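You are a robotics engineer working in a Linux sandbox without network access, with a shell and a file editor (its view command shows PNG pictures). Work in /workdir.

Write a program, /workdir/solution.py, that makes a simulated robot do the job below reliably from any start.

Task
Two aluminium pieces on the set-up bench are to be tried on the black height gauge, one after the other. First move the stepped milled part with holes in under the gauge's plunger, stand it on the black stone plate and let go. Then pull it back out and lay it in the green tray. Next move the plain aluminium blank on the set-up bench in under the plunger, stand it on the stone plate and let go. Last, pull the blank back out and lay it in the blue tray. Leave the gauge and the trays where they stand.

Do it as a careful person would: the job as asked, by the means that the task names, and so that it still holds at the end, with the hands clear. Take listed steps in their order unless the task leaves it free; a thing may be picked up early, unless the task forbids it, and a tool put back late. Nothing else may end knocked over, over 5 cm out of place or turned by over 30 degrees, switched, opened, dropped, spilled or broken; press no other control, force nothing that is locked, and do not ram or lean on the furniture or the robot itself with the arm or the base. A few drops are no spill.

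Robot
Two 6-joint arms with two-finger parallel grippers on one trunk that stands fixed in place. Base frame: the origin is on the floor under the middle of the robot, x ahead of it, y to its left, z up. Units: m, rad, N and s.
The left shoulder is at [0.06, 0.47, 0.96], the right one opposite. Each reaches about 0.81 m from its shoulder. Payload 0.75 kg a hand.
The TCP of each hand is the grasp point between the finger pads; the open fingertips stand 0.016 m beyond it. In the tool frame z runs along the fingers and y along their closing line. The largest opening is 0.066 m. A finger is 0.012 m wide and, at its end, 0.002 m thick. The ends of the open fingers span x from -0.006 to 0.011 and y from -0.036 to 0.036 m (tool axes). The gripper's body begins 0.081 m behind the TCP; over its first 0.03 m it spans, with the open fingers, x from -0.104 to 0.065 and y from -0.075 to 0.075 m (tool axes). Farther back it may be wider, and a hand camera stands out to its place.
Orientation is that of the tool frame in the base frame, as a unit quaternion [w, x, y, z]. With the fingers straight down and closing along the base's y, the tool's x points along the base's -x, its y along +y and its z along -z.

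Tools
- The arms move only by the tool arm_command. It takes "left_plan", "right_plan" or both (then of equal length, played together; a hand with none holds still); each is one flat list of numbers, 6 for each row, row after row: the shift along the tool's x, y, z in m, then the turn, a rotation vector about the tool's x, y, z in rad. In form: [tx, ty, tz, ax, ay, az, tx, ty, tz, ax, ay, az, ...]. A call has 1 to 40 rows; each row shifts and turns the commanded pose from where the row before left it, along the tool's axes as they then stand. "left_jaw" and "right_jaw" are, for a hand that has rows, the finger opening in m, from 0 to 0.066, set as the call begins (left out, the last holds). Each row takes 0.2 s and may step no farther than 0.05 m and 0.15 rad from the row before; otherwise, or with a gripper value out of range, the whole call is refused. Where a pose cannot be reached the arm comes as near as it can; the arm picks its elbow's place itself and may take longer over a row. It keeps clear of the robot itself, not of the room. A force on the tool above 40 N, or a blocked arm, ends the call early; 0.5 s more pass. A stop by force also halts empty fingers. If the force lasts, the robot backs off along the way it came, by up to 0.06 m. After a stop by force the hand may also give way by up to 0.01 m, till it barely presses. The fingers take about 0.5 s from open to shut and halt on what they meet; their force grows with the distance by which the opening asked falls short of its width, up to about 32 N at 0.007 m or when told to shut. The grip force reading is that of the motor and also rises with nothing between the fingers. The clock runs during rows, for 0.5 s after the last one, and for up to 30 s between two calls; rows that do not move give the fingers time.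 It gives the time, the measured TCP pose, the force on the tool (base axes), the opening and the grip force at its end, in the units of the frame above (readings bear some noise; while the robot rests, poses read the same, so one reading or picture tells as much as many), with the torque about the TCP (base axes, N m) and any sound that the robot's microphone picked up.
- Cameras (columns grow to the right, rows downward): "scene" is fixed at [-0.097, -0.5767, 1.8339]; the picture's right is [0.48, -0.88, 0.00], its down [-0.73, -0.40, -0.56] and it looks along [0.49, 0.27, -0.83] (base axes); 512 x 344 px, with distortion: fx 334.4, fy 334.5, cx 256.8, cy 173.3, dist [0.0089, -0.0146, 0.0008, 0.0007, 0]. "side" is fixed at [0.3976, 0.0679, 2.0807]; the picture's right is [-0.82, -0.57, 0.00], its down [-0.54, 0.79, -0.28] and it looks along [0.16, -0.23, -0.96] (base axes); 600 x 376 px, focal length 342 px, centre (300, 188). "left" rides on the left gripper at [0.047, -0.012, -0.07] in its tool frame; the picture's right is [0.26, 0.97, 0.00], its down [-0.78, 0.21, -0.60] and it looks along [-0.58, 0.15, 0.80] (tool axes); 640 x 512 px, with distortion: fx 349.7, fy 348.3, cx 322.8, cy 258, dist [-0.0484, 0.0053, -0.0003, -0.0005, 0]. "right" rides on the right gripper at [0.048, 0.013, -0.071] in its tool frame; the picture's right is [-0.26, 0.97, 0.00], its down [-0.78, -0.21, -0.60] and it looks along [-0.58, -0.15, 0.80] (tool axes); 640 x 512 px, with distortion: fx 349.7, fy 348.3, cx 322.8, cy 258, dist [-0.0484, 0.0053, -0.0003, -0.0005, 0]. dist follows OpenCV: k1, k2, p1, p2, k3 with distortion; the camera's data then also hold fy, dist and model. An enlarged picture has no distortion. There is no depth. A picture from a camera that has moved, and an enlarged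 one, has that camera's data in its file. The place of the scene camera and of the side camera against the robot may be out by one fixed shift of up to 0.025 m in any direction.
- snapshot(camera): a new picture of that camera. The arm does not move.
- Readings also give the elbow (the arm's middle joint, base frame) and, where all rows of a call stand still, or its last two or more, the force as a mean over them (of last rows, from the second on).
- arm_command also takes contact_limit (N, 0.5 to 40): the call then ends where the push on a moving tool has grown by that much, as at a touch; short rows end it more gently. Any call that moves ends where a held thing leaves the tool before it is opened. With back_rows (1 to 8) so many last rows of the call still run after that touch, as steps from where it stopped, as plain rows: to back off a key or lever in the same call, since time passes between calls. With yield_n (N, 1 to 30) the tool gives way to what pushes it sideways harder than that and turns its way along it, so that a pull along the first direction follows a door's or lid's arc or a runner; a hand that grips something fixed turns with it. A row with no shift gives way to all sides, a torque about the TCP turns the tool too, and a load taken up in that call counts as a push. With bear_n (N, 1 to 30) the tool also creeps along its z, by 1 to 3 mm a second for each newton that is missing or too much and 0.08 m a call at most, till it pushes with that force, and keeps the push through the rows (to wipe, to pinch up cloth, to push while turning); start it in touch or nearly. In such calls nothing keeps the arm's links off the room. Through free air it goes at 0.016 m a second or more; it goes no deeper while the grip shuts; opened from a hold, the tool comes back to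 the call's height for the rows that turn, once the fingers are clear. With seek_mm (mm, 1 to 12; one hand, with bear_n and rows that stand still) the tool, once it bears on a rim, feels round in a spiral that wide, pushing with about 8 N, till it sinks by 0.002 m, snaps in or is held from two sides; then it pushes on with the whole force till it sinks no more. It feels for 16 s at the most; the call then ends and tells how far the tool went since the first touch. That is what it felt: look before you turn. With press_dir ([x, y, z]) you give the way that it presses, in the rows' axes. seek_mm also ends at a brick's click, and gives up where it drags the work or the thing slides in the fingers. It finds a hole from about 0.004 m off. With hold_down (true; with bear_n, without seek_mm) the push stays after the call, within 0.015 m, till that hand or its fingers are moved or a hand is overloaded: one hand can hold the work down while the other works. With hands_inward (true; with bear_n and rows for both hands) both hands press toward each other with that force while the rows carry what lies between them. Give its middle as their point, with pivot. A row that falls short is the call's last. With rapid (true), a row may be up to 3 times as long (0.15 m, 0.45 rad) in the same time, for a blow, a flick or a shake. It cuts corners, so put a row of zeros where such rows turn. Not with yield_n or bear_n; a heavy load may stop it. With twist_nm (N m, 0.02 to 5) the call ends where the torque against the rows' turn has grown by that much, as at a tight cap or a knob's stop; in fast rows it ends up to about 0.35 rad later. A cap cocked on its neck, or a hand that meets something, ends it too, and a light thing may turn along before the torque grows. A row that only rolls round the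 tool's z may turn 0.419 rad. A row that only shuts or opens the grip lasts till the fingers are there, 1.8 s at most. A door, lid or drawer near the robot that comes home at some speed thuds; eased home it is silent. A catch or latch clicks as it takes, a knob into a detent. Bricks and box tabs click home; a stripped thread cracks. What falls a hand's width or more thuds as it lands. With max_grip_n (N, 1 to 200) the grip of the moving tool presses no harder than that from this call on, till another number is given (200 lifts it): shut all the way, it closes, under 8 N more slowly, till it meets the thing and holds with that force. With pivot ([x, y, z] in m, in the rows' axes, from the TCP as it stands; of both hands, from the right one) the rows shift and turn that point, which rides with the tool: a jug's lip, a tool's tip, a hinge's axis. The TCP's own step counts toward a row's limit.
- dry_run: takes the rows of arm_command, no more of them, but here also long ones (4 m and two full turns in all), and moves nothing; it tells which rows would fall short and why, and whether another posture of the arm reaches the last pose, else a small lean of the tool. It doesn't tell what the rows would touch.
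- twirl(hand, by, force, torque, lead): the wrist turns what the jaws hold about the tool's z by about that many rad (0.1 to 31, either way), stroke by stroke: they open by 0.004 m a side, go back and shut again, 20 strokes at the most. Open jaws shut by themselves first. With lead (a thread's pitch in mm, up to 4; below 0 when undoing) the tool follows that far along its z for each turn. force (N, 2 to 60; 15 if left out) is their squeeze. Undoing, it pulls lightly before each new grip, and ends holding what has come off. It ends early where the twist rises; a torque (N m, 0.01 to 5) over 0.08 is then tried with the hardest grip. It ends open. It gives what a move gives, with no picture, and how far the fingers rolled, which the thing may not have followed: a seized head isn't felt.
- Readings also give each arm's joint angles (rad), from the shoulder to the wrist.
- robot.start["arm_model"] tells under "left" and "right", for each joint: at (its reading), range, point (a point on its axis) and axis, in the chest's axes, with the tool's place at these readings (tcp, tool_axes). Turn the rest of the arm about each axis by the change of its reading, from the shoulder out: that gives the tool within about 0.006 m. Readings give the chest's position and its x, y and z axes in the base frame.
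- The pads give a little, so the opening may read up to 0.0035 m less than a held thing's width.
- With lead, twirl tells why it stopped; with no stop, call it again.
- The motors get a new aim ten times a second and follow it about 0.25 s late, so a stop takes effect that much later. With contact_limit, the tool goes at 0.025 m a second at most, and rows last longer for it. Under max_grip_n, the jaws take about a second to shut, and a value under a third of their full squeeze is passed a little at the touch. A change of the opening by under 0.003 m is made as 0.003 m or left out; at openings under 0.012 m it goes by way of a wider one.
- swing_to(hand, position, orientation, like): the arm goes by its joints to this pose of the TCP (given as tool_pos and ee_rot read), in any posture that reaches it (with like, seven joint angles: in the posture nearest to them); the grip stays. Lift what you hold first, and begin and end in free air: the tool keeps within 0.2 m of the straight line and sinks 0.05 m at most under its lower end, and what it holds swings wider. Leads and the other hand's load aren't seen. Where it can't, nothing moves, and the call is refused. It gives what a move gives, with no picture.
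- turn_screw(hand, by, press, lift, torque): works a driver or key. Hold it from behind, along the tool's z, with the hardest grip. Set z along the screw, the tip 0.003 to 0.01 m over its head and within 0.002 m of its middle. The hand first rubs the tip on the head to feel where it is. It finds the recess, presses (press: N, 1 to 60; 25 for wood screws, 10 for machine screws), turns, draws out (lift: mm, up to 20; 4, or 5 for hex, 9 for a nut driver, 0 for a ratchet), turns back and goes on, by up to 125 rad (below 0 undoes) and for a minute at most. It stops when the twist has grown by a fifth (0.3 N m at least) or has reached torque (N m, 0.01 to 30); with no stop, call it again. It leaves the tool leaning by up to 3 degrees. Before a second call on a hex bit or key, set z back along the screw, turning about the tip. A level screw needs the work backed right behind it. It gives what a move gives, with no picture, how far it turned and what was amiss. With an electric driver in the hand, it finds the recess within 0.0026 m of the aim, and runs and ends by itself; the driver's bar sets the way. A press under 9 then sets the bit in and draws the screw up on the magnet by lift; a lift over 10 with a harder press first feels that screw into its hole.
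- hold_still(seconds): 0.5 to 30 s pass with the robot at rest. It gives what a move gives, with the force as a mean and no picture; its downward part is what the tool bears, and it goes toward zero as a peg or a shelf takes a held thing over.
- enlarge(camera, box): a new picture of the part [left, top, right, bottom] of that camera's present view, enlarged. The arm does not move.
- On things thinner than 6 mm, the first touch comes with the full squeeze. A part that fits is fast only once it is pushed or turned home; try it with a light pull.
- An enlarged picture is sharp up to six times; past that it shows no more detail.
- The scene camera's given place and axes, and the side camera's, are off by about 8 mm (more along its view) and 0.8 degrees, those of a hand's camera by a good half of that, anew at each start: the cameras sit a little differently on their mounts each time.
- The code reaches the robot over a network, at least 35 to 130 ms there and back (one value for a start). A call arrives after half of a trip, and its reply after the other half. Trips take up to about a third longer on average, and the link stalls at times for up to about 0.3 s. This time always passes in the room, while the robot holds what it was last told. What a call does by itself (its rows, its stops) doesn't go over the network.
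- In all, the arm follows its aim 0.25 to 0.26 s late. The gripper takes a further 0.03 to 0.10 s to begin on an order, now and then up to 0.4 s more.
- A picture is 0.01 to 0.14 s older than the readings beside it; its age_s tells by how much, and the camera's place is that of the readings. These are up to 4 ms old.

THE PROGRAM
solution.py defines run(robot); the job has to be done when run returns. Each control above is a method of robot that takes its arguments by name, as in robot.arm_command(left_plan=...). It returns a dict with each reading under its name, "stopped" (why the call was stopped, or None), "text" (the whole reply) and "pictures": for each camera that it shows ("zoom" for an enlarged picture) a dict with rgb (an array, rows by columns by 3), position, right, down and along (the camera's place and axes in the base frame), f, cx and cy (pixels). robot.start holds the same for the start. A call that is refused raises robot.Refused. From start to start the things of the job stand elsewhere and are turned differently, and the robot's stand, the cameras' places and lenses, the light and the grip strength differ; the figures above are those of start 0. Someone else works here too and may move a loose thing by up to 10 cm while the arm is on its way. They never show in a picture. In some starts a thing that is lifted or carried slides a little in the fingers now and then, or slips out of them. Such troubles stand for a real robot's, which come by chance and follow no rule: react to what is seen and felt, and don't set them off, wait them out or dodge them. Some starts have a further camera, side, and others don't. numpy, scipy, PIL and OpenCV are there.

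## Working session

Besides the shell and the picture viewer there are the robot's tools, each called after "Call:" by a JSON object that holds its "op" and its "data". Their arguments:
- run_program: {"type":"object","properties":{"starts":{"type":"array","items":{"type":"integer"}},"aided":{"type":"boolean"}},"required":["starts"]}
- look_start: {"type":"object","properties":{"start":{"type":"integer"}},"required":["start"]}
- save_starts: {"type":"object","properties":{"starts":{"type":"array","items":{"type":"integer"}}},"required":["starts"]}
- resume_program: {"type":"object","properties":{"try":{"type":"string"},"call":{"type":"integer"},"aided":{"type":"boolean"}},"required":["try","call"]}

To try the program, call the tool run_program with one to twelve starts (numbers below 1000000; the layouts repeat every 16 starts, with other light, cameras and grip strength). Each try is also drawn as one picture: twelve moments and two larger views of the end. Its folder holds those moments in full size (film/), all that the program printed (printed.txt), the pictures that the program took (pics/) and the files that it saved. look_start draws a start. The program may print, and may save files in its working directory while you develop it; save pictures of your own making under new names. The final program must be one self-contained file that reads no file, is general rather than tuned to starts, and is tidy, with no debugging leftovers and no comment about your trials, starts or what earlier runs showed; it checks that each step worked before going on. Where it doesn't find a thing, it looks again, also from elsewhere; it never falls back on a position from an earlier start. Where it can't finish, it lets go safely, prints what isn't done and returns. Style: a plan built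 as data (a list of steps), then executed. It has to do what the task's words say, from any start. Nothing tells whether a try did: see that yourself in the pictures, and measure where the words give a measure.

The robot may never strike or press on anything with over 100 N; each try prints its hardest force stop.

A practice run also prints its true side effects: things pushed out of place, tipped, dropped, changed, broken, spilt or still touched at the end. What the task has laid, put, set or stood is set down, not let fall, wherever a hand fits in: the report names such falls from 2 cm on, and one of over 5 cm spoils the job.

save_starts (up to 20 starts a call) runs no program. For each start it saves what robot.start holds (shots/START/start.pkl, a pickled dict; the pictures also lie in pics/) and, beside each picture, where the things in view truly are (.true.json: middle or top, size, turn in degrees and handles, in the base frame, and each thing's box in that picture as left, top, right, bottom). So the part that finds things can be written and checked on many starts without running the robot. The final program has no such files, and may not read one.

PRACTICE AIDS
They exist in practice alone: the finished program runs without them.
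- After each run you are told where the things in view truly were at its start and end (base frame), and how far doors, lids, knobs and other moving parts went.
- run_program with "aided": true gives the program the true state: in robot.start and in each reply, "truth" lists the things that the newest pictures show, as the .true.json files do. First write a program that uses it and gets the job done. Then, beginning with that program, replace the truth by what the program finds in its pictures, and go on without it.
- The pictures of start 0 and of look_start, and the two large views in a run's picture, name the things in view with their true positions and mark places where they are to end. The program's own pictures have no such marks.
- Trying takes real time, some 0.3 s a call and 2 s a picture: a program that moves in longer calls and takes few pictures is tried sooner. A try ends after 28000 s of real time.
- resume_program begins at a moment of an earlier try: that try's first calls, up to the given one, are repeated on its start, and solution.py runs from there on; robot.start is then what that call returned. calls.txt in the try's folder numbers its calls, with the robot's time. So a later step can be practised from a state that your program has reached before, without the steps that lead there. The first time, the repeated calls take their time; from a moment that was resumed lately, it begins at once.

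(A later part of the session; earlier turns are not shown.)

Call:
{"op": "run_program", "data": {"starts": [17,22,24], "aided": true}}

```text
start 17: the program ran to its end; ended at 203 s after 73 calls; force stops 1, the hardest at 40 N; side effects: none; picture: runs/013_start17/film.png
truly, at the start (base frame, m): milled part middle [0.61, -0.343, 0.873], turned 180.0 degrees; gauge plate top [0.62, -0.068, 0.89], turned -90.0 degrees; green parts tray top [0.604, 0.265, 0.854], turned 84.0 degrees; aluminium blank middle [0.547, -0.514, 0.87], turned 38.0 degrees; blue blank tray top [0.64, -0.293, 0.854], turned -90.0 degrees; gauge plunger middle [0.62, -0.068, 1.081], slid to -0.0 (shut 0.0, open 0.07); blue blank tray middle [0.64, -0.293, 0.861], turned -90.0 degrees; height gauge middle [0.62, -0.033, 0.995], turned -90.0 degrees
truly, at the end (base frame, m): milled part middle [0.577, -0.102, 0.909], turned 158.0 degrees; gauge plate top [0.619, -0.068, 0.89], turned -90.0 degrees; green parts tray top [0.604, 0.265, 0.854], turned 84.0 degrees; aluminium blank middle [0.547, -0.514, 0.87], turned 38.0 degrees; blue blank tray top [0.64, -0.293, 0.854], turned -90.0 degrees; green parts tray middle [0.604, 0.265, 0.861], turned 84.0 degrees; blue blank tray middle [0.64, -0.293, 0.861], turned -90.0 degrees
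truly, parts that move: gauge plunger slides from 0 (shut) to 70 (open) mm: -0 at the start, -0 to 21.4 on the way, -0 at the end; bench vise right jaw slides from 0 (shut) to 6 (open) mm: 0 at the start, 0 to 0 on the way, 0 at the end; bench vise lever turns from -35 (shut) to 35 (open) degrees: 35 at the start, 35 to 35 on the way, 35 at the end; gauge data button slides from 0 (shut) to 2 (open) mm: -0 at the start, -0 to -0 on the way, -0 at the end; bench vise left jaw slides from 0 (shut) to 6 (open) mm: 0 at the start, 0 to 0 on the way, 0 at the end
Setback: the left arm was held up: stopped in row 4 (left hand): the force on the tool passed its limit at 40 N (the readings are from after the stop); the commanded pose is now the measured one
Setback: there is no free way for the left hand
Setback: there is no free way for the left hand
Setback: there is no free way for the left hand
Setback: there is no free way for the left hand
Not done: move the milled part in under the plunger and let go; pull the milled part back out; lay the milled part in the green tray; stand the blank on the stone plate; move the blank in under the plunger and let go; pull the blank back out; lay the blank in the blue tray

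start 22: the program ran to its end; ended at 1219 s after 400 calls; force stops 6, the hardest at 40 N; side effects: none; picture: runs/013_start22/film.png
truly, at the start (base frame, m): milled part middle [0.66, -0.198, 0.873], turned 180.0 degrees; gauge plate top [0.67, 0.077, 0.89], turned -90.0 degrees; green parts tray top [0.647, 0.454, 0.854], turned 175.0 degrees; aluminium blank middle [0.606, -0.421, 0.87], turned 2.0 degrees; blue blank tray top [0.69, -0.148, 0.854], turned -90.0 degrees; vise clamp switch middle [0.008, -0.591, 1.19], turned to -45.0 degrees (shut -45.0, open 45.0); gauge plunger middle [0.67, 0.077, 1.081], slid to -0.0 (shut 0.0, open 0.07); main switch middle [0.008, -0.591, 1.285], turned to 45.0 degrees (shut -45.0, open 45.0); gauge data button middle [0.67, 0.059, 1.044], slid to -0.0 (shut 0.0, open 0.002); height gauge middle [0.67, 0.112, 0.995], turned -90.0 degrees
truly, at the end (base frame, m): milled part middle [0.652, 0.455, 0.873], turned 129.0 degrees; gauge plate top [0.668, 0.077, 0.89], turned -90.0 degrees; green parts tray top [0.647, 0.454, 0.854], turned 175.0 degrees; aluminium blank middle [0.619, 0.026, 0.91], turned -32.0 degrees; blue blank tray top [0.691, -0.149, 0.854], turned -90.0 degrees; vise clamp switch middle [0.008, -0.591, 1.19], turned to -45.0 degrees (shut -45.0, open 45.0); green parts tray middle [0.647, 0.454, 0.861], turned 175.0 degrees; main switch middle [0.008, -0.591, 1.285], turned to 45.0 degrees (shut -45.0, open 45.0)
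truly, parts that move: vise clamp switch turns from -45 (shut) to 45 (open) degrees: -45 at the start, -45 to -45 on the way, -45 at the end; gauge plunger slides from 0 (shut) to 70 (open) mm: -0 at the start, -0 to 40.1 on the way, -0 at the end; main switch turns from -45 (shut) to 45 (open) degrees: 45 at the start, 45 to 45 on the way, 45 at the end; gauge data button slides from 0 (shut) to 2 (open) mm: -0 at the start, -0 to -0 on the way, -0 at the end; bench vise right jaw slides from 0 (shut) to 6 (open) mm: 0 at the start, 0 to 0 on the way, 0 at the end; bench vise left jaw slides from 0 (shut) to 6 (open) mm: 0 at the start, 0 to 0 on the way, 0 at the end; bench vise lever turns from -35 (shut) to 35 (open) degrees: 35 at the start, 35 to 35 on the way, 35 at the end
Setback: the right arm was held up: stopped in row 5 (right hand): the force on the tool passed its limit at 40 N (the readings are from after the stop); the commanded pose is now the measured one
Setback: the right arm was held up: stopped in row 9 (right hand): the force on the tool passed its limit at 40 N (the readings are from after the stop); the commanded pose is now the measured one
Setback: the right arm was held up: stopped in row 6 (right hand): the force on the tool passed its limit at 40 N (the readings are from after the stop); the commanded pose is now the measured one
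Setback: the right arm was held up: stopped in row 5 (right hand): the force on the tool passed its limit at 40 N (the readings are from after the stop); the commanded pose is now the measured one
Setback: the right arm was held up: stopped in row 5 (right hand): the force on the tool passed its limit at 40 N (the readings are from after the stop); the commanded pose is now the measured one
Setback: the right arm was held up: stopped in row 3 (right hand): the force on the tool passed its limit at 40 N (the readings are from after the stop); the commanded pose is now the measured one
Not done: lay the blank in the blue tray

start 24: the program ran to its end; ended at 545 s after 164 calls; force stops 0; side effects: none; picture: runs/013_start24/film.png
truly, at the start (base frame, m): milled part middle [0.638, -0.2, 0.873], turned -180.0 degrees; gauge plate top [0.648, 0.075, 0.89], turned -90.0 degrees; green parts tray top [0.64, 0.417, 0.854], turned 104.0 degrees; aluminium blank middle [0.636, -0.46, 0.87], turned 66.0 degrees; blue blank tray top [0.668, -0.15, 0.854], turned -90.0 degrees; start button middle [-0.025, -0.648, 1.105], slid to -0.0 (shut 0.0, open 0.004); gauge plunger middle [0.648, 0.075, 1.081], slid to -0.0 (shut 0.0, open 0.07); gauge data button middle [0.648, 0.057, 1.044], slid to -0.0 (shut 0.0, open 0.002); vise clamp switch middle [-0.042, -0.641, 1.19], turned to -45.0 degrees (shut -45.0, open 45.0); stop button middle [-0.095, -0.648, 1.105], slid to -0.0 (shut 0.0, open 0.004); emergency stop button middle [-0.095, -0.628, 1.02], slid to 0.0 (shut 0.0, open 0.008); height gauge middle [0.648, 0.11, 0.995], turned -90.0 degrees; main switch middle [-0.042, -0.641, 1.285], turned to 45.0 degrees (shut -45.0, open 45.0)
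truly, at the end (base frame, m): milled part middle [0.655, 0.077, 0.909], turned 151.0 degrees; gauge plate top [0.648, 0.075, 0.89], turned -90.0 degrees; green parts tray top [0.64, 0.417, 0.854], turned 104.0 degrees; aluminium blank middle [0.636, -0.46, 0.87], turned 66.0 degrees; blue blank tray top [0.668, -0.15, 0.854], turned -90.0 degrees; green parts tray middle [0.64, 0.417, 0.861], turned 104.0 degrees; start button middle [-0.025, -0.648, 1.105], slid to -0.0 (shut 0.0, open 0.004); vise clamp switch middle [-0.042, -0.641, 1.19], turned to -45.0 degrees (shut -45.0, open 45.0)
truly, parts that move: start button slides from 0 (shut) to 4 (open) mm: -0 at the start, -0 to -0 on the way, -0 at the end; gauge plunger slides from 0 (shut) to 70 (open) mm: -0 at the start, -0 to 40 on the way, 8 at the end; gauge data button slides from 0 (shut) to 2 (open) mm: -0 at the start, -0 to -0 on the way, -0 at the end; vise clamp switch turns from -45 (shut) to 45 (open) degrees: -45 at the start, -45 to -45 on the way, -45 at the end; stop button slides from 0 (shut) to 4 (open) mm: -0 at the start, -0 to -0 on the way, -0 at the end; emergency stop button slides from 0 (shut) to 8 (open) mm: 0 at the start, 0 to 0 on the way, 0 at the end; main switch turns from -45 (shut) to 45 (open) degrees: 45 at the start, 45 to 45 on the way, 45 at the end; bench vise right jaw slides from 0 (shut) to 6 (open) mm: 0 at the start, 0 to 0 on the way, 0 at the end
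Setback: no hand can slide the milled part
Setback: no hand can slide the milled part
Setback: no hand can slide the milled part
Setback: no hand can slide the milled part
Setback: no hand can slide the milled part
Not done: move the milled part in under the plunger and let go; pull the milled part back out; lay the milled part in the green tray; stand the blank on the stone plate; move the blank in under the plunger and let go; pull the blank back out; lay the blank in the blue tray
```

```bash
cd /workdir; ls runs | tail; wc -l src/[a-w]_*.py src/z_dev.py; cat mk.sh
```

```text
011_start20
011_start21
011_start22
011_start27
011_start29
011_start30
012_start10
013_start17
013_start22
013_start24
  131 src/a_geometry.py
  212 src/b_shapes.py
  218 src/c_vision.py
  136 src/d_map.py
  155 src/e_arm.py
  193 src/f_plan.py
  382 src/g_job.py
   52 src/z_dev.py
 1479 total
#!/bin/sh
cd /workdir; cat src/[a-w]_*.py > solution.py; [ "$1" = final ] || cat src/z_dev.py >> solution.py; python3 -c "import ast;ast.parse(open('solution.py').read())"; wc -l solution.py
```

```bash
cd /workdir; cat src/a_geometry.py src/b_shapes.py
```

```text
"""Try two aluminium pieces on the height gauge, one after the other, and lay each in its tray.

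The things are found by fitting their shapes to the edges in the pictures, and the same fits show where the hands
truly are. The plunger hangs lower than the pieces are tall, so each piece is first stood on the stone plate beside
it, and then slid in while the other hand holds the plunger up.
"""
from collections import namedtuple

import cv2
import numpy as np
from scipy.linalg import block_diag
from scipy.spatial.transform import Rotation

# --------------------------------------------------------------------------
# Frames: 4 x 4 matrices, singly or in stacks
# --------------------------------------------------------------------------

AHEAD, LEFT, UP = np.eye(3)
DEGREE = np.pi / 180
inverse = np.linalg.inv


def frame(rotation=np.eye(3), position=np.zeros(3)):
    result = np.zeros(np.broadcast_shapes(np.shape(rotation)[:-2], np.shape(position)[:-1]) + (4, 4))
    result[..., :3, :3], result[..., :3, 3], result[..., 3, 3] = rotation, position, 1.0
    return result


def turn_vector(rotation):
    return Rotation.from_matrix(rotation).as_rotvec()


def turn(axis, angle):
    across = np.cross(np.eye(3), axis)
    angle = np.asarray(angle)[..., None, None]
    return np.eye(3) + np.sin(angle) * across + (1 - np.cos(angle)) * (across @ across)


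def apply(pose, points):
    moved = np.atleast_2d(points) @ np.swapaxes(pose[..., :3, :3], -1, -2) + pose[..., None, :3, 3]
    return moved[..., 0, :] if np.ndim(points) == 1 else moved


def shifted(pose, shift):
    return frame(pose[..., :3, :3], pose[..., :3, 3] + shift)


def backed(pose, distance):
    """The tool's pose drawn back along its fingers."""
    return shifted(pose, -distance * pose[..., :3, 2])


def nudged(pose, change):
    """The pose shifted by the first three numbers of change, and turned on the spot by the last three."""
    rotation = Rotation.from_rotvec(change[..., 3:]).as_matrix()
    return frame(rotation @ pose[..., :3, :3], pose[..., :3, 3] + change[..., :3])


def difference(pose, origin):
    """The change that nudges origin onto pose."""
    return np.r_[pose[:3, 3] - origin[:3, 3], turn_vector(pose[:3, :3] @ origin[:3, :3].T)]


def separation(pose, origin, radius=0.1):
    """About how far a point that is radius away from a pose moves between the two."""
    change = difference(pose, origin)
    return np.linalg.norm(np.r_[change[:3], change[3:] * radius])


def level(heading):
    return turn(UP, heading)[..., 0]


def bearing(vector):
    return np.arctan2(vector[..., 1], vector[..., 0])


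def wrapped(angle, period=2 * np.pi):
    return (angle + period / 2) % period - period / 2


def upright(position, yaw):
    return frame(turn(UP, yaw), position)


def tool_pose(position, heading, dip):
    """Fingers pointing along heading and down by dip, closing on a level line."""
    return frame(turn(UP, heading) @ turn(LEFT, np.pi / 2 + dip), position)


def straight(start, end, step):
    """Evenly spaced poses on the straight way from start to end, both included."""
    count = int(separation(end, start, 0.2) / step) + 2
    return nudged(start, np.outer(np.linspace(0, 1, count), difference(end, start)))


def combinations(*values):
    return [column.ravel() for column in np.meshgrid(*values, indexing="ij")]


def span(low, high, step):
    return np.arange(low, high + step / 2, step)


class Chain:
    """Kinematics of one arm. Its joints: waist, lean, bend of the elbow, and roll, pitch and twist of the wrist."""

    def __init__(self, model, chest):
        shoulder, elbow, wrist = (np.array(model["point"][i]) for i in (1, 3, 5))
        self.shoulder = shoulder + chest
        self.upper = np.linalg.norm(elbow - shoulder)
        self.fore = np.linalg.norm(wrist - elbow)
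        self.hand = np.linalg.norm(model["tcp"] - wrist)

    def pose(self, joints):
        waist, lean, bend, roll, pitch, twist = np.moveaxis(joints, -1, 0)
        upper = turn(UP, waist) @ turn(LEFT, lean)
        fore = upper @ turn(LEFT, bend)
        hand = fore @ turn(UP, roll) @ turn(LEFT, pitch) @ turn(UP, twist)
        return frame(hand, self.shoulder + (upper * self.upper + fore * self.fore + hand * self.hand)[..., 2])

    def joints(self, pose, least_bend=0.0):
        """Joints for a pose, elbow up; out of reach, those that stretch toward it with the least bend."""
        wrist = backed(pose, self.hand)[..., :3, 3] - self.shoulder
        cosine = ((wrist ** 2).sum(-1) - self.upper ** 2 - self.fore ** 2) / (2 * self.upper * self.fore)
        waist, bend = bearing(wrist), np.arccos(np.clip(cosine, -1.0, np.cos(least_bend)))
        lean = (np.arctan2(np.hypot(wrist[..., 0], wrist[..., 1]), wrist[..., 2])
                - np.arctan2(self.fore * np.sin(bend), self.upper + self.fore * np.cos(bend)))
        rest = turn(LEFT, -lean - bend) @ turn(UP, -waist) @ pose[..., :3, :3]
        return np.stack([waist, lean, bend, bearing(rest[..., 2]), np.arccos(np.clip(rest[..., 2, 2], -1.0, 1.0)),
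                         np.arctan2(rest[..., 2, 1], -rest[..., 2, 0])], axis=-1)


# --------------------------------------------------------------------------
# Shapes of the things
# --------------------------------------------------------------------------

BENCH = 0.85
TRAY_FLOOR = 0.004
PLATE_TOP = 0.04
PLUNGER_TIP = 0.07
OPEN = 0.066
PAD = frame(position=(0.004, 0.0, 0.01))  # where the fingers touch what they grip, in the tool frame


def box(x, y, z):
    """A box between the given (low, high) bounds, as centre, half size and corner radius."""
    bounds = np.array([x, y, z], float)
    return np.r_[bounds.mean(1), np.ptp(bounds, axis=1) / 2, 0.0]


def block(width, length, bottom, top):
    return box((-length / 2, length / 2), (-width / 2, width / 2), (bottom, top))


def post(x, y, radius, bottom, top):
    return np.array([x, y, (bottom + top) / 2, radius, radius, (top - bottom) / 2, radius])


def distance_to(solids, points, limit=0.04):
    """How far each point is from the nearest of the solids, up to a limit; below zero inside."""
    result = np.full(points.shape[:-1], limit)
    x, y, z = np.moveaxis(points, -1, 0).copy()
    for cx, cy, cz, hx, hy, hz, radius in solids:
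        near = (np.abs(x - cx) < hx + limit) & (np.abs(y - cy) < hy + limit) & (np.abs(z - cz) < hz + limit)
        side = corner_distance(np.abs(x[near] - cx) - hx + radius, np.abs(y[near] - cy) - hy + radius) - radius
        result[near] = np.minimum(result[near], corner_distance(side, np.abs(z[near] - cz) - hz))
    return result


def corner_distance(a, b):
    return np.hypot(np.maximum(a, 0), np.maximum(b, 0)) + np.minimum(np.maximum(a, b), 0)


def edge(start, end, spacing, faces=np.zeros(6), radius=0.0):
    """Rows for short bits of an edge: place, extent, the normals of the faces there, and an outline's offset."""
    count = max(1, round(np.linalg.norm(end - start) / spacing))
    step = (end - start) / count
    return [np.r_[start + step * (i + 0.5), step, np.ravel(faces), radius] for i in range(count)]


def edges_of(solids, spacing, trim=0.0):
    rows, axes = [], np.eye(3)
    for solid in solids:
        centre, half, radius = solid[:3], solid[3:6], solid[6]
        for along in range(3):
            run = axes[along] * (half[along] - trim)
            if radius == 0 and half[along] > trim + 0.002:
                for a, b in ((1, 1), (1, -1), (-1, 1), (-1, -1)):
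                    faces = a * axes[along - 1], b * axes[along - 2]
                    middle = centre + (faces[0] + faces[1]) * half
                    rows += edge(middle - run, middle + run, spacing, faces)
        if radius:
            run = UP * half[2]
            for side in (radius, -radius):
                rows += edge(centre - run, centre + run, spacing, radius=side)
    return np.array(rows)


def outline(solids, spacing):
    """Points along the edges of boxes, with their corners."""
    edges = edges_of(solids, spacing)
    ends = np.vstack([edges[:, :3] + side * edges[:, 3:6] for side in (-0.5, 0.5)])
    return np.unique(ends.round(5), axis=0)


class Body:
    """A rigid thing: solids to keep clear of, edges to find it by, and its pose, with the origin at its foot."""

    yaws = span(-90, 80, 10) * DEGREE
    colour = None

    def __init__(self, name, solids, edges=np.zeros((0, 13)), pose=None):
        self.name, self.solids, self.pose = name, np.array(solids), pose
        self.edges = edges[distance_to(self.solids, edges[:, :3]) + np.abs(edges[:, 12]) > -0.001]

    @property
    def place(self):
        return self.pose[:3, 3]

    @property
    def yaw(self):
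        return bearing(self.pose[:, 0])

    def local(self, points):
        return apply(inverse(self.pose), points)

    def distance(self, points):
        return distance_to(self.solids, self.local(points))

    def adjust(self, change):
        self.pose = slid(self.pose, change)


def slid(pose, change):
    """The pose moved on its level by a change of x, y and yaw."""
    return nudged(pose, np.r_[change[:2], 0.0, 0.0, 0.0, change[2]])


class Piece(Body):
    """A work piece, long along its x; the last of its solids is the one to grip."""

    def __init__(self, name, solids):
        super().__init__(name, solids, edges_of(solids, 0.005))
        self.length, self.width = 2 * self.solids[-1, 3:5]
        self.height = self.solids[-1, 2] + self.solids[-1, 5]
        self.points = outline(self.solids[np.unique([0, len(solids) - 1])], 0.012)


def milled_part():
    lugs = [box((side * 0.0295, side * 0.038), (-0.0155, 0.0155), (0.0065, 0.0135)) for side in (1, -1)]
    return Piece("milled part", [block(0.05, 0.08, 0.0, 0.0065), *lugs, block(0.028, 0.055, 0.0065, 0.038)])


def blank():
    return Piece("blank", [block(0.05, 0.08, 0.0, 0.04)])


class Stand(Body):
    """A thing to stand pieces on; the first of its solids bears them."""

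    def margin(self, points):
        """How far inside the bearing face the points lie, seen from above."""
        return (self.solids[0, 3:5] - np.abs(self.local(points)[..., :2] - self.solids[0, :2])).min(-1)

    @property
    def top(self):
        return BENCH + 2 * self.solids[0, 5]


class Tray(Stand):
    """A tray; colour is the channel that outshines the others."""

    yaws = span(-90, 85, 5) * DEGREE

    def __init__(self, name, colour):
        walls = [box((-0.124, 0.124), (side * 0.107, side * 0.114), (0.0, 0.021)) for side in (1, -1)]
        walls += [box((side * 0.117, side * 0.124), (-0.114, 0.114), (0.0, 0.021)) for side in (1, -1)]
        edges = edges_of([block(0.229, 0.249, 0.0, 0.021)], 0.01, trim=0.012)
        super().__init__(name, [block(0.214, 0.234, 0.0, TRAY_FLOOR), *walls], edges)
        self.colour = colour


class Gauge(Stand):
    """The height gauge. Its origin lies under the plunger, and y runs from there to the column."""

    yaws = span(-30, 30, 6) * DEGREE

    def __init__(self):
        plate = box((-0.075, 0.075), (-0.065, 0.135), (0.0, PLATE_TOP))
        head = box((-0.029, 0.029), (-0.0145, 0.0145), (0.181, 0.2505))
        arm = box((-0.018, 0.018), (0.0145, 0.124), (0.204, 0.2345))
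        column, aerial = post(0.0, 0.106, 0.014, PLATE_TOP, 0.29), post(0.024, 0.008, 0.0025, 0.251, 0.275)
        clamp = box((-0.045, -0.018), (0.096, 0.116), (0.21, 0.23))
        button = box((-0.007, 0.007), (-0.021, -0.0145), (0.187, 0.201))
        plunger = [post(0.0, 0.0, 0.004, PLUNGER_TIP, 0.181), post(0.0, 0.0, 0.004, 0.251, 0.273),
                   post(0.0, 0.0, 0.012, 0.283, 0.301)]
        edges = np.vstack([edges_of([plate, column, aerial, *plunger], 0.007), edges_of([head, arm], 0.007, 0.006)])
        super().__init__("gauge", [plate, head, arm, column, aerial, clamp, button, *plunger], edges)


def finger_corners(gap, side):
    """Corners of a finger in the tool frame: the tip, the blade 56 mm behind it, the root, and the blade's window."""
    corners = np.array([(-0.0008, 0.0, 0.016), (0.0092, 0.0, 0.016), (0.0092, 0.0017, 0.016),
                        (-0.0191, 0.0046, -0.04), (0.0206, 0.0046, -0.04), (0.0206, 0.0252, -0.04),
                        (-0.028, 0.006, -0.066), (0.02, 0.006, -0.058),
                        (0.0034, 0.0015, -0.0022), (0.0112, 0.0046, -0.04), (-0.0092, 0.0046, -0.04)])
    return (corners + LEFT * gap / 2) * (1, side, 1)


def finger_edges(gap, pairs, spacing):
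    fingers = [finger_corners(gap, side) for side in (1, -1)]
    return np.vstack([edge(corners[a], corners[b], spacing) for corners in fingers for a, b in pairs])


def hand_solids(side):
    """The finger rail, the bracket above it, the camera below it, and the gripper's body, in the tool frame."""
    camera = 0.0125 if side == "right" else -0.0125
    return [box((-0.03, 0.03), (-0.075, 0.075), (-0.111, -0.081)),
            box((-0.104, -0.03), (-0.021, 0.021), (-0.12, -0.096)),
            box((0.046, 0.066), (camera - 0.01, camera + 0.01), (-0.09, -0.063)),
            box((-0.04, 0.04), (-0.035, 0.035), (-0.22, -0.111))]


def hand_points(side):
    """Points all over an open hand, to measure its room by."""
    solids = hand_solids(side)
    blades = finger_edges(OPEN, ((0, 3), (1, 4), (2, 5), (3, 6), (0, 5)), 0.009)[:, :3]
    corners = [finger_corners(OPEN, side) for side in (1, -1)]
    return np.vstack([outline(solids[:3], 0.012), outline(solids[3:], 0.03), blades, *corners])


def hand_body(side, gap, pose):
    """A hand as a thing that the other hand has to keep clear of."""
    tips = box((-0.008, 0.013), (-gap / 2 - 0.012, gap / 2 + 0.012), (-0.012, 0.016))
    blades = box((-0.02, 0.021), (-gap / 2 - 0.025, gap / 2 + 0.025), (-0.081, -0.012))
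    return Body(side + " hand", [*hand_solids(side), tips, blades], pose=pose)


def seen_fingers(side, gap):
    """The fingers, with the edges that their own camera sees."""
    edges = finger_edges(gap, ((0, 1), (0, 3), (1, 4), (2, 5), (8, 9), (8, 10)), 0.003)
    return Body("fingers", hand_solids(side)[:1], edges)
```

```bash
cd /workdir; cat src/c_vision.py src/d_map.py
```

```text
# --------------------------------------------------------------------------
# Finding shapes in pictures by their edges
# --------------------------------------------------------------------------

def camera_pose(picture):
    axes = np.column_stack([picture["right"], picture["down"], picture["along"]])
    return frame(Rotation.from_matrix(axes).as_matrix(), picture["position"])


def look_up(image, pixels):
    table = np.ascontiguousarray(pixels, np.float32).reshape(-1, *pixels.shape[-2:])
    return cv2.remap(image, table, None, cv2.INTER_LINEAR).reshape(pixels.shape[:-1] + image.shape[2:])


class View:
    """A picture freed of distortion, the run of its edges, the eye that took it, and the camera's supposed pose."""

    def __init__(self, picture, eye, pose, scale=1.0):
        self.eye, self.pose, self.screens = eye, pose, {}
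        square = np.array([[picture["f"], 0, picture["cx"]], [0, picture["f"], picture["cy"]], [0, 0, 1]])
        lens = np.array([square[0], [0, picture.get("fy", picture["f"]), picture["cy"]], square[2]])
        rgb = cv2.undistort(picture["rgb"], lens, np.array(picture.get("dist", np.zeros(5))), None, square)
        rgb = cv2.resize(rgb.astype(np.float32), None, fx=scale, fy=scale, interpolation=cv2.INTER_AREA)
        self.focal = picture["f"] * scale
        self.centre = ((lens[:2, 2] + 0.5) * scale - 0.5).astype(np.float32)
        self.image = cv2.GaussianBlur(rgb, (0, 0), 0.9)
        self.free = np.zeros(rgb.shape[:2], np.float32)
        self.free[4:-4, 4:-4] = 1.0
        detail = self.image - cv2.GaussianBlur(self.image, (0, 0), 4.0) * 0.5
        dx, dy = (cv2.Sobel(detail, cv2.CV_32F, i, 1 - i, scale=0.125) for i in (1, 0))
        xx, yy, xy = (cv2.GaussianBlur((a * b).mean(2), (0, 0), 1.2) for a, b in ((dx, dx), (dy, dy), (dx, dy)))
        self.noise = max(float(np.sqrt(np.percentile(xx + yy, 30))), 0.1)
        self.grain = np.dstack([xx - yy, 2 * xy]) / (xx + yy + (2.5 * self.noise) ** 2)[..., None]

    def pixels(self, points):
        seen = apply(inverse(self.pose), points)
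        return seen[..., :2] / np.maximum(seen[..., 2:], 0.005) * self.focal + self.centre

    def shows(self, points):
        return look_up(self.free, self.pixels(points)) > 0.9

    def coloured(self, points, channel):
        """Where the picture has a strong colour of that channel at the points."""
        rgb = look_up(self.image, self.pixels(points))
        return (rgb.argmax(-1) == channel) & (rgb[..., channel] > 1.25 * rgb[..., 0] + 5)

    def cover(self, points, margin=3):
        """Leave the part of the picture behind these points out of account."""
        hull = cv2.convexHull(self.pixels(points).astype(np.int32))
        cv2.fillConvexPoly(self.free, hull, 0.0)
        cv2.polylines(self.free, [hull], True, 0.0, 2 * margin)

    def draw(self, edges, poses):
        """Pixel, normal, length and depth of each bit of edge, for poses given in the camera's frame."""
        edges, poses = edges.astype(np.float32), poses.astype(np.float32)
        x, y, z = np.moveaxis(poses[:, :3, :3] @ edges[:, :3].T + poses[:, :3, 3:], 1, 0)
        dx, dy, dz = np.moveaxis(poses[:, :3, :3] @ edges[:, 3:6].T, 1, 0)
        eye = -np.einsum("nij,ni->nj", poses[:, :3, :3], poses[:, :3, 3])
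        faces = [eye @ face.T >= (edges[:, :3] * face).sum(1) for face in (edges[:, 6:9], edges[:, 9:12])]
        shown = (faces[0] | faces[1]) & (z > 0.02)
        z = np.maximum(z, 0.02)
        nx, ny = y / z * dz - dy, dx - x / z * dz
        length = np.hypot(nx, ny) + 1e-9
        nx, ny = nx / length, ny / length
        scale = self.focal / z
        offset = edges[:, 12] * np.sqrt(1 + ((nx * x + ny * y) / z) ** 2)
        pixel = np.dstack([(x + nx * offset) * scale, (y + ny * offset) * scale]) + self.centre
        return pixel, np.dstack([nx, ny]), length * scale * shown, z

    def agreement(self, grain, pixel, normal):
        """1 where the picture has an edge across the normal, -1 where it has one along it."""
        found = look_up(grain, pixel)
        nx, ny = normal[..., 0], normal[..., 1]
        return found[..., 0] * (nx * nx - ny * ny) + found[..., 1] * 2 * nx * ny

    def rough_scores(self, edges, poses, blur):
        grain = cv2.GaussianBlur(self.grain * self.free[..., None], (0, 0), blur)
        edges = edges[::len(edges) // 110 + 1]
        scores = []
        for batch in np.array_split(poses, len(poses) // 1000 + 1):
            pixel, normal, length, _ = self.draw(edges, batch)
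            length = np.minimum(length, 20.0)
            scores.append((self.agreement(grain, pixel, normal) * length).sum(1) / (length.sum(1) + 1e-6))
        return np.concatenate(scores)

    def nearest_edges(self, pixel, normal, reach):
        """For each pixel, how far along its normal the likeliest edge lies, and how clear that edge is."""
        across = np.arange(-reach - 2, reach + 3)
        spots = pixel[:, None] + across[:, None] * normal[:, None]
        along = normal[:, None, ::-1] * (1, -1)
        profile = np.mean([look_up(self.image, spots + along * k) for k in (-4, -2, 0, 2, 4)], axis=0)
        slope = np.sqrt(((profile[:, 2:] - profile[:, :-2]) ** 2).mean(2)) / 2
        before, here, after = slope[:, :-2], slope[:, 1:-1], slope[:, 2:]
        agreement = np.maximum(self.agreement(self.grain, spots[:, 2:-2], normal[:, None]), 0)
        clear = (here >= before) * (here > after) * np.sqrt(agreement) * here / (here + 3 * self.noise)
        best = np.argmax(clear * np.exp(-(across[2:-2] / reach) ** 2), axis=1)
        pick = np.arange(len(pixel)), best
        fraction = (after - before)[pick] / (2 * (2 * here - before - after)[pick] + 1e-6)
        return best - reach + np.clip(fraction, -0.5, 0.5), clear[pick]


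def hidden(points, eye, placed, margin):
    """Which of the points lie behind a solid of the placed bodies (a dict of their poses)."""
    result = np.zeros(len(points), bool)
    for body, pose in placed.items():
        start, end = apply(inverse(pose), points)[:, None], apply(inverse(pose), eye)
        half = body.solids[:, 3:6] - 0.15 * body.solids[:, 6:] - 0.0007
        way = end - start + 1e-9
        low, high = ((body.solids[:, :3] + side * half - start) / way for side in (-1, 1))
        enter, leave = np.minimum(low, high).max(2), np.maximum(low, high).min(2)
        result |= ((enter < leave) & (enter > 0) & (enter < 1)
                   & (enter * np.linalg.norm(way, axis=2) > margin[:, None])).any(1)
    return result


def shown_edges(view, camera, placed, body):
    """The bits of a body's edges that are in plain view: rows, world points, pixels, normals, lengths, depths."""
    pixel, normal, length, depth = (part[0] for part in view.draw(body.edges, (inverse(camera) @ placed[body])[None]))
    points = apply(placed[body], body.edges[:, :3])
    keep = (length > 0.5) & (look_up(view.free, pixel) > 0.9)
    keep[keep] = ~hidden(points[keep], camera[:3, 3], {**placed, **view.screens}, 1.5 * np.abs(body.edges[keep, 12]))
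    return [part[keep] for part in (body.edges, points, pixel, normal, np.minimum(length, 20.0), depth)]


def support(view, camera, placed, body):
    """How many pixels of a body's edges should show, and how well the picture bears them out, from 0 to 1.

    A piece is marked down for a side that is missing, and for being mostly out of sight.
    """
    edges, _, pixel, normal, length, _ = shown_edges(view, camera, placed, body)
    if len(edges) == 0:
        return 0.0, 0.0
    miss, clear = view.nearest_edges(pixel, normal, 2)
    found = np.minimum(clear / 0.4, 1.0) * np.exp(-(miss / 2.0) ** 2)
    if not isinstance(body, Piece):
        return length.sum(), found @ length / max(length.sum(), 250.0)
    whole = np.minimum(view.draw(body.edges, (inverse(camera) @ placed[body])[None])[2], 20.0).sum()
    sides = [(edges[:, 3 + axis] != 0) & (edges[:, 1 - axis] * sign > 0) for axis in (0, 1) for sign in (1, -1)]
    shares = [np.average(found[side], weights=length[side]) for side in sides if length[side].sum() > 8]
    weakest = min(shares) if len(shares) > 2 else 0.0
    in_sight = min(1.0, length.sum() / whole / 0.55)
    return length.sum(), (0.6 * np.average(found, weights=length) + 0.4 * weakest) * in_sight


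Fit = namedtuple("Fit", "view camera placed change spread quality overall strain")


def refine(view, prior, camera, placed):
    """Draw the camera, and the bodies on their levels, onto the picture's edges.

    prior is the covariance of six numbers by which the camera may be off the view's pose, and three for each body.
    """
    firmness, first = inverse(prior), placed
    change = np.r_[difference(camera, view.pose), np.zeros(3 * len(placed))]
    for reach in (10, 8, 6, 5, 4, 3, 2, 2):
        matrix, vector = firmness.copy(), -firmness @ change
        for i, body in enumerate(placed):
            _, points, pixel, normal, length, depth = shown_edges(view, camera, placed, body)
            if len(points) == 0:
                continue
            miss, clear = view.nearest_edges(pixel, normal, reach)
            slant = -((pixel - view.centre) * normal).sum(1)
            pull = np.c_[normal * view.focal, slant] / depth[:, None] @ camera[:3, :3].T
            slopes = np.c_[-pull, -np.cross(points - camera[:3, 3], pull),
                           pull[:, :2], np.cross(points - placed[body][:3, 3], pull)[:, 2]]
            weight = clear * length / 25 / (1 + (miss / (0.5 * reach)) ** 2) / (0.4 * reach) ** 2
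            rows = np.r_[:6, 6 + 3 * i:9 + 3 * i]
            matrix[np.ix_(rows, rows)] += slopes.T @ (slopes * weight[:, None])
            vector[rows] += slopes.T @ (miss * weight)
        change = change + np.linalg.solve(matrix, vector)
        camera = nudged(view.pose, change[:6])
        placed = {body: slid(first[body], part) for body, part in zip(first, change[6:].reshape(-1, 3))}
    lengths, shares = np.array([support(view, camera, placed, body) for body in placed]).reshape(-1, 2).T
    return Fit(view, camera, placed, change, inverse(matrix), dict(zip(placed, shares)),
               shares @ lengths / max(lengths.sum(), 100.0), 0.004 * change @ firmness @ change)


def distinct(view, edges, poses, scores, count):
    """Indices of the best poses, leaving out those that look like a better one."""
    order = np.argsort(-scores)[:400]
    pixel = view.draw(edges[::len(edges) // 20 + 1], poses[order])[0]
    chosen = []
    for i in range(len(order)):
        if len(chosen) < count and all(np.abs(pixel[i] - pixel[k]).mean() > 5 for k in chosen):
            chosen.append(i)
    return order[chosen]


def find_camera(view, prior, placed):
    """The best fit of the camera to the placed bodies, sought all over its doubt against the first of them."""
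    fits, rows = [refine(view, prior, view.pose, placed)], [np.zeros((0, 13))]
    for body, pose in placed.items():
        edges, points = shown_edges(view, view.pose, placed, body)[:2]
        rows.append(np.c_[points, edges[:, 3:6] @ pose[:3, :3].T, np.zeros((len(edges), 6)), edges[:, 12]])
    edges = np.vstack(rows)
    if len(edges) < 15:
        return fits[0]
    relative = np.eye(6, len(prior))
    relative[:2, 6:8] = -np.eye(2)
    changes = np.random.default_rng(0).multivariate_normal(np.zeros(6), relative @ prior @ relative.T, 30000)
    worlds = inverse(nudged(view.pose, changes))
    for start in changes[distinct(view, edges, worlds, view.rough_scores(edges, worlds, 4.0), 6)]:
        for spread, blur in ((0.4, 3.0), (0.15, 2.0)):
            near = start + changes[:1500] * spread
            start = near[np.argmax(view.rough_scores(edges, inverse(nudged(view.pose, near)), blur))]
        fits.append(refine(view, prior, nudged(view.pose, start), placed))
    return max(fits, key=lambda fit: fit.overall - fit.strain)


def find_body(view, prior, camera, placed, body, spots):
    """The best fit with one more body, which stands upright near one of the spots."""
    poses = upright(spots[:, None], body.yaws + (0.0 if body.pose is None else body.yaw)).reshape(-1, 4, 4)
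    seen = inverse(camera) @ poses
    best = distinct(view, body.edges, seen, view.rough_scores(body.edges, seen, 2.5), 8)
    fits = [refine(view, prior, camera, {**placed, body: poses[i]}) for i in best]
    return max(fits, key=lambda fit: fit.quality[body] - fit.strain)


# --------------------------------------------------------------------------
# The map: where the things, the cameras and the hands truly are
# --------------------------------------------------------------------------

SEEN, SURE = 0.48, 0.66  # how well a picture has to bear a body out
ANYWHERE = np.array([0.1, 0.1, 0.5])


class Map:
    """One Kalman filter over the places of the bodies and the errors of the eyes, which are cameras and arms."""

    def __init__(self, bodies):
        self.bodies, self.rows, self.spread = bodies, {}, np.zeros((0, 0))
        self.misses = {body: [] for body in bodies}  # where a close look has not found it

    def loosen(self, part, doubt, keep=0.0):
        """Keep only that share of the part's old doubt and its ties to the others, and add a new doubt."""
        if part not in self.rows:
            self.rows[part] = len(self.spread) + np.arange(len(doubt))
            self.spread = np.pad(self.spread, (0, len(doubt)))
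        rows = self.rows[part]
        self.spread[:, rows] *= keep
        self.spread.T[:, rows] *= keep
        self.spread[rows, rows] += np.square(doubt)

    def placed(self, but=None):
        return {body: body.pose for body in self.bodies if body.pose is not None and body is not but}

    def prior(self, view, placed):
        """How the camera and the bodies hang on the filter's numbers, and the covariance that this gives them."""
        slopes = np.zeros((6 + 3 * len(placed), len(self.spread)))
        slopes[:6, self.rows[view.eye]] = view.eye.slopes()
        for i, body in enumerate(placed):
            slopes[6 + 3 * i + np.arange(3), self.rows[body]] = 1.0
        noise = np.r_[[0.0007] * 3, [0.002] * 3, [0.0006, 0.0006, 0.004] * len(placed)]
        return slopes, slopes @ self.spread @ slopes.T + np.diag(noise ** 2)

    def learn(self, fit):
        slopes, prior = self.prior(fit.view, fit.placed)
        gain = self.spread @ slopes.T @ inverse(prior)
        self.spread -= gain @ (prior - fit.spread) @ gain.T
        self.spread = (self.spread + self.spread.T) / 2
        for part, rows in self.rows.items():
            part.adjust(gain[rows] @ fit.change)

    def fit(self, view, placed):
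        return find_camera(view, self.prior(view, placed)[1], placed)

    def search(self, view, body, centre, radius):
        """The best fit of the body anywhere within radius of centre; None if the view shows no place for it."""
        spots = self.spots(view, body, centre, radius)
        if len(spots) == 0:
            return None
        others = self.placed(but=body)
        known = self.fit(view, others)
        prior = block_diag(self.prior(view, others)[1], np.diag(ANYWHERE ** 2))
        return find_body(view, prior, known.camera if known.overall > SEEN else view.pose, others, body, spots)

    def adopt(self, fit, body):
        """Put the body where a search has found it."""
        body.pose = fit.placed[body]
        self.loosen(body, ANYWHERE)
        placed = self.placed()
        self.learn(refine(fit.view, self.prior(fit.view, placed)[1], fit.camera, placed))

    def sight(self, view, body, radius):
        """Look for the body in a view, first where it should be and then within radius; learn from it if it shows."""
        fit = self.fit(view, {body: body.pose, **self.placed(but=body)})
        quality = fit.quality[body] - fit.strain
        if quality < SURE:
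            other = self.search(view, body, body.place, radius)
            if other and other.quality[body] - other.strain > max(quality + 0.06, SEEN):
                self.adopt(other, body)
                return True
        if quality > SEEN:
            self.learn(fit)
        return quality > SEEN

    def floor(self, points):
        """The height of what a piece would stand on at each of the points."""
        heights = np.full(np.shape(points)[:-1], BENCH)
        for stand in self.placed():
            if isinstance(stand, Stand):
                heights = np.where(stand.margin(points) > 0, stand.top, heights)
        return heights

    def spots(self, view, body, centre, radius):
        """Places in view, within reach of the job, where the body's foot could be."""
        steps = span(-radius, radius, 0.005 if isinstance(body, Piece) else 0.007)
        spots = np.column_stack(combinations(centre[0] + steps, centre[1] + steps, BENCH))
        if isinstance(body, Piece):
            spots[:, 2] = self.floor(spots)
        keep = view.shows(spots + UP * 0.02) & (np.abs(spots[:, 0] - 0.64) < 0.17)
        for other in self.placed(but=body):
            keep &= other.distance(spots + UP * 0.016) > 0.014
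        for miss in self.misses[body] if isinstance(view.eye, FixedCamera) else []:
            keep &= np.linalg.norm(spots - miss, axis=1) > 0.025
        if body.colour is not None:
            ring = level(span(0, 315, 45) * DEGREE) * 0.08
            keep &= view.coloured(spots[:, None] + ring, body.colour).mean(1) > 0.6
        return spots[keep]


class FixedCamera:
    """A camera that stands in the room, a little off its given place."""

    DOUBT = np.array([0.015] * 3 + [0.012] * 3)

    def __init__(self, robot, name, chart):
        self.robot, self.name = robot, name
        self.picture = robot.start["pictures"][name]
        self.pose = camera_pose(self.picture)
        chart.loosen(self, self.DOUBT)

    def slopes(self):
        return np.eye(6)

    def adjust(self, change):
        self.pose = nudged(self.pose, change)

    def enlarged(self, centre, radius):
        """An enlarged picture of what lies within radius of centre; None if that is out of sight."""
        x, y, depth = apply(inverse(self.pose), centre)
        size = np.array(self.picture["rgb"].shape[1::-1])
        pixel = np.array([x, y]) / depth * self.picture["f"] + (self.picture["cx"], self.picture["cy"])
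        if depth < 0.1 or np.any(np.abs(pixel - size / 2) > size / 2 + 0.5 * radius / depth * self.picture["f"]):
            return None
        half = size / size[1] * np.clip(radius / depth * self.picture["f"], size[1] / 12, size[1] / 2)
        pixel = np.clip(pixel, half, size - half)
        corners = np.r_[pixel - half, pixel + half].round().astype(int).tolist()
        return self.robot.enlarge(camera=self.name, box=corners)["pictures"]["zoom"]

    def view(self, picture):
        return View(picture, self, self.pose)
```

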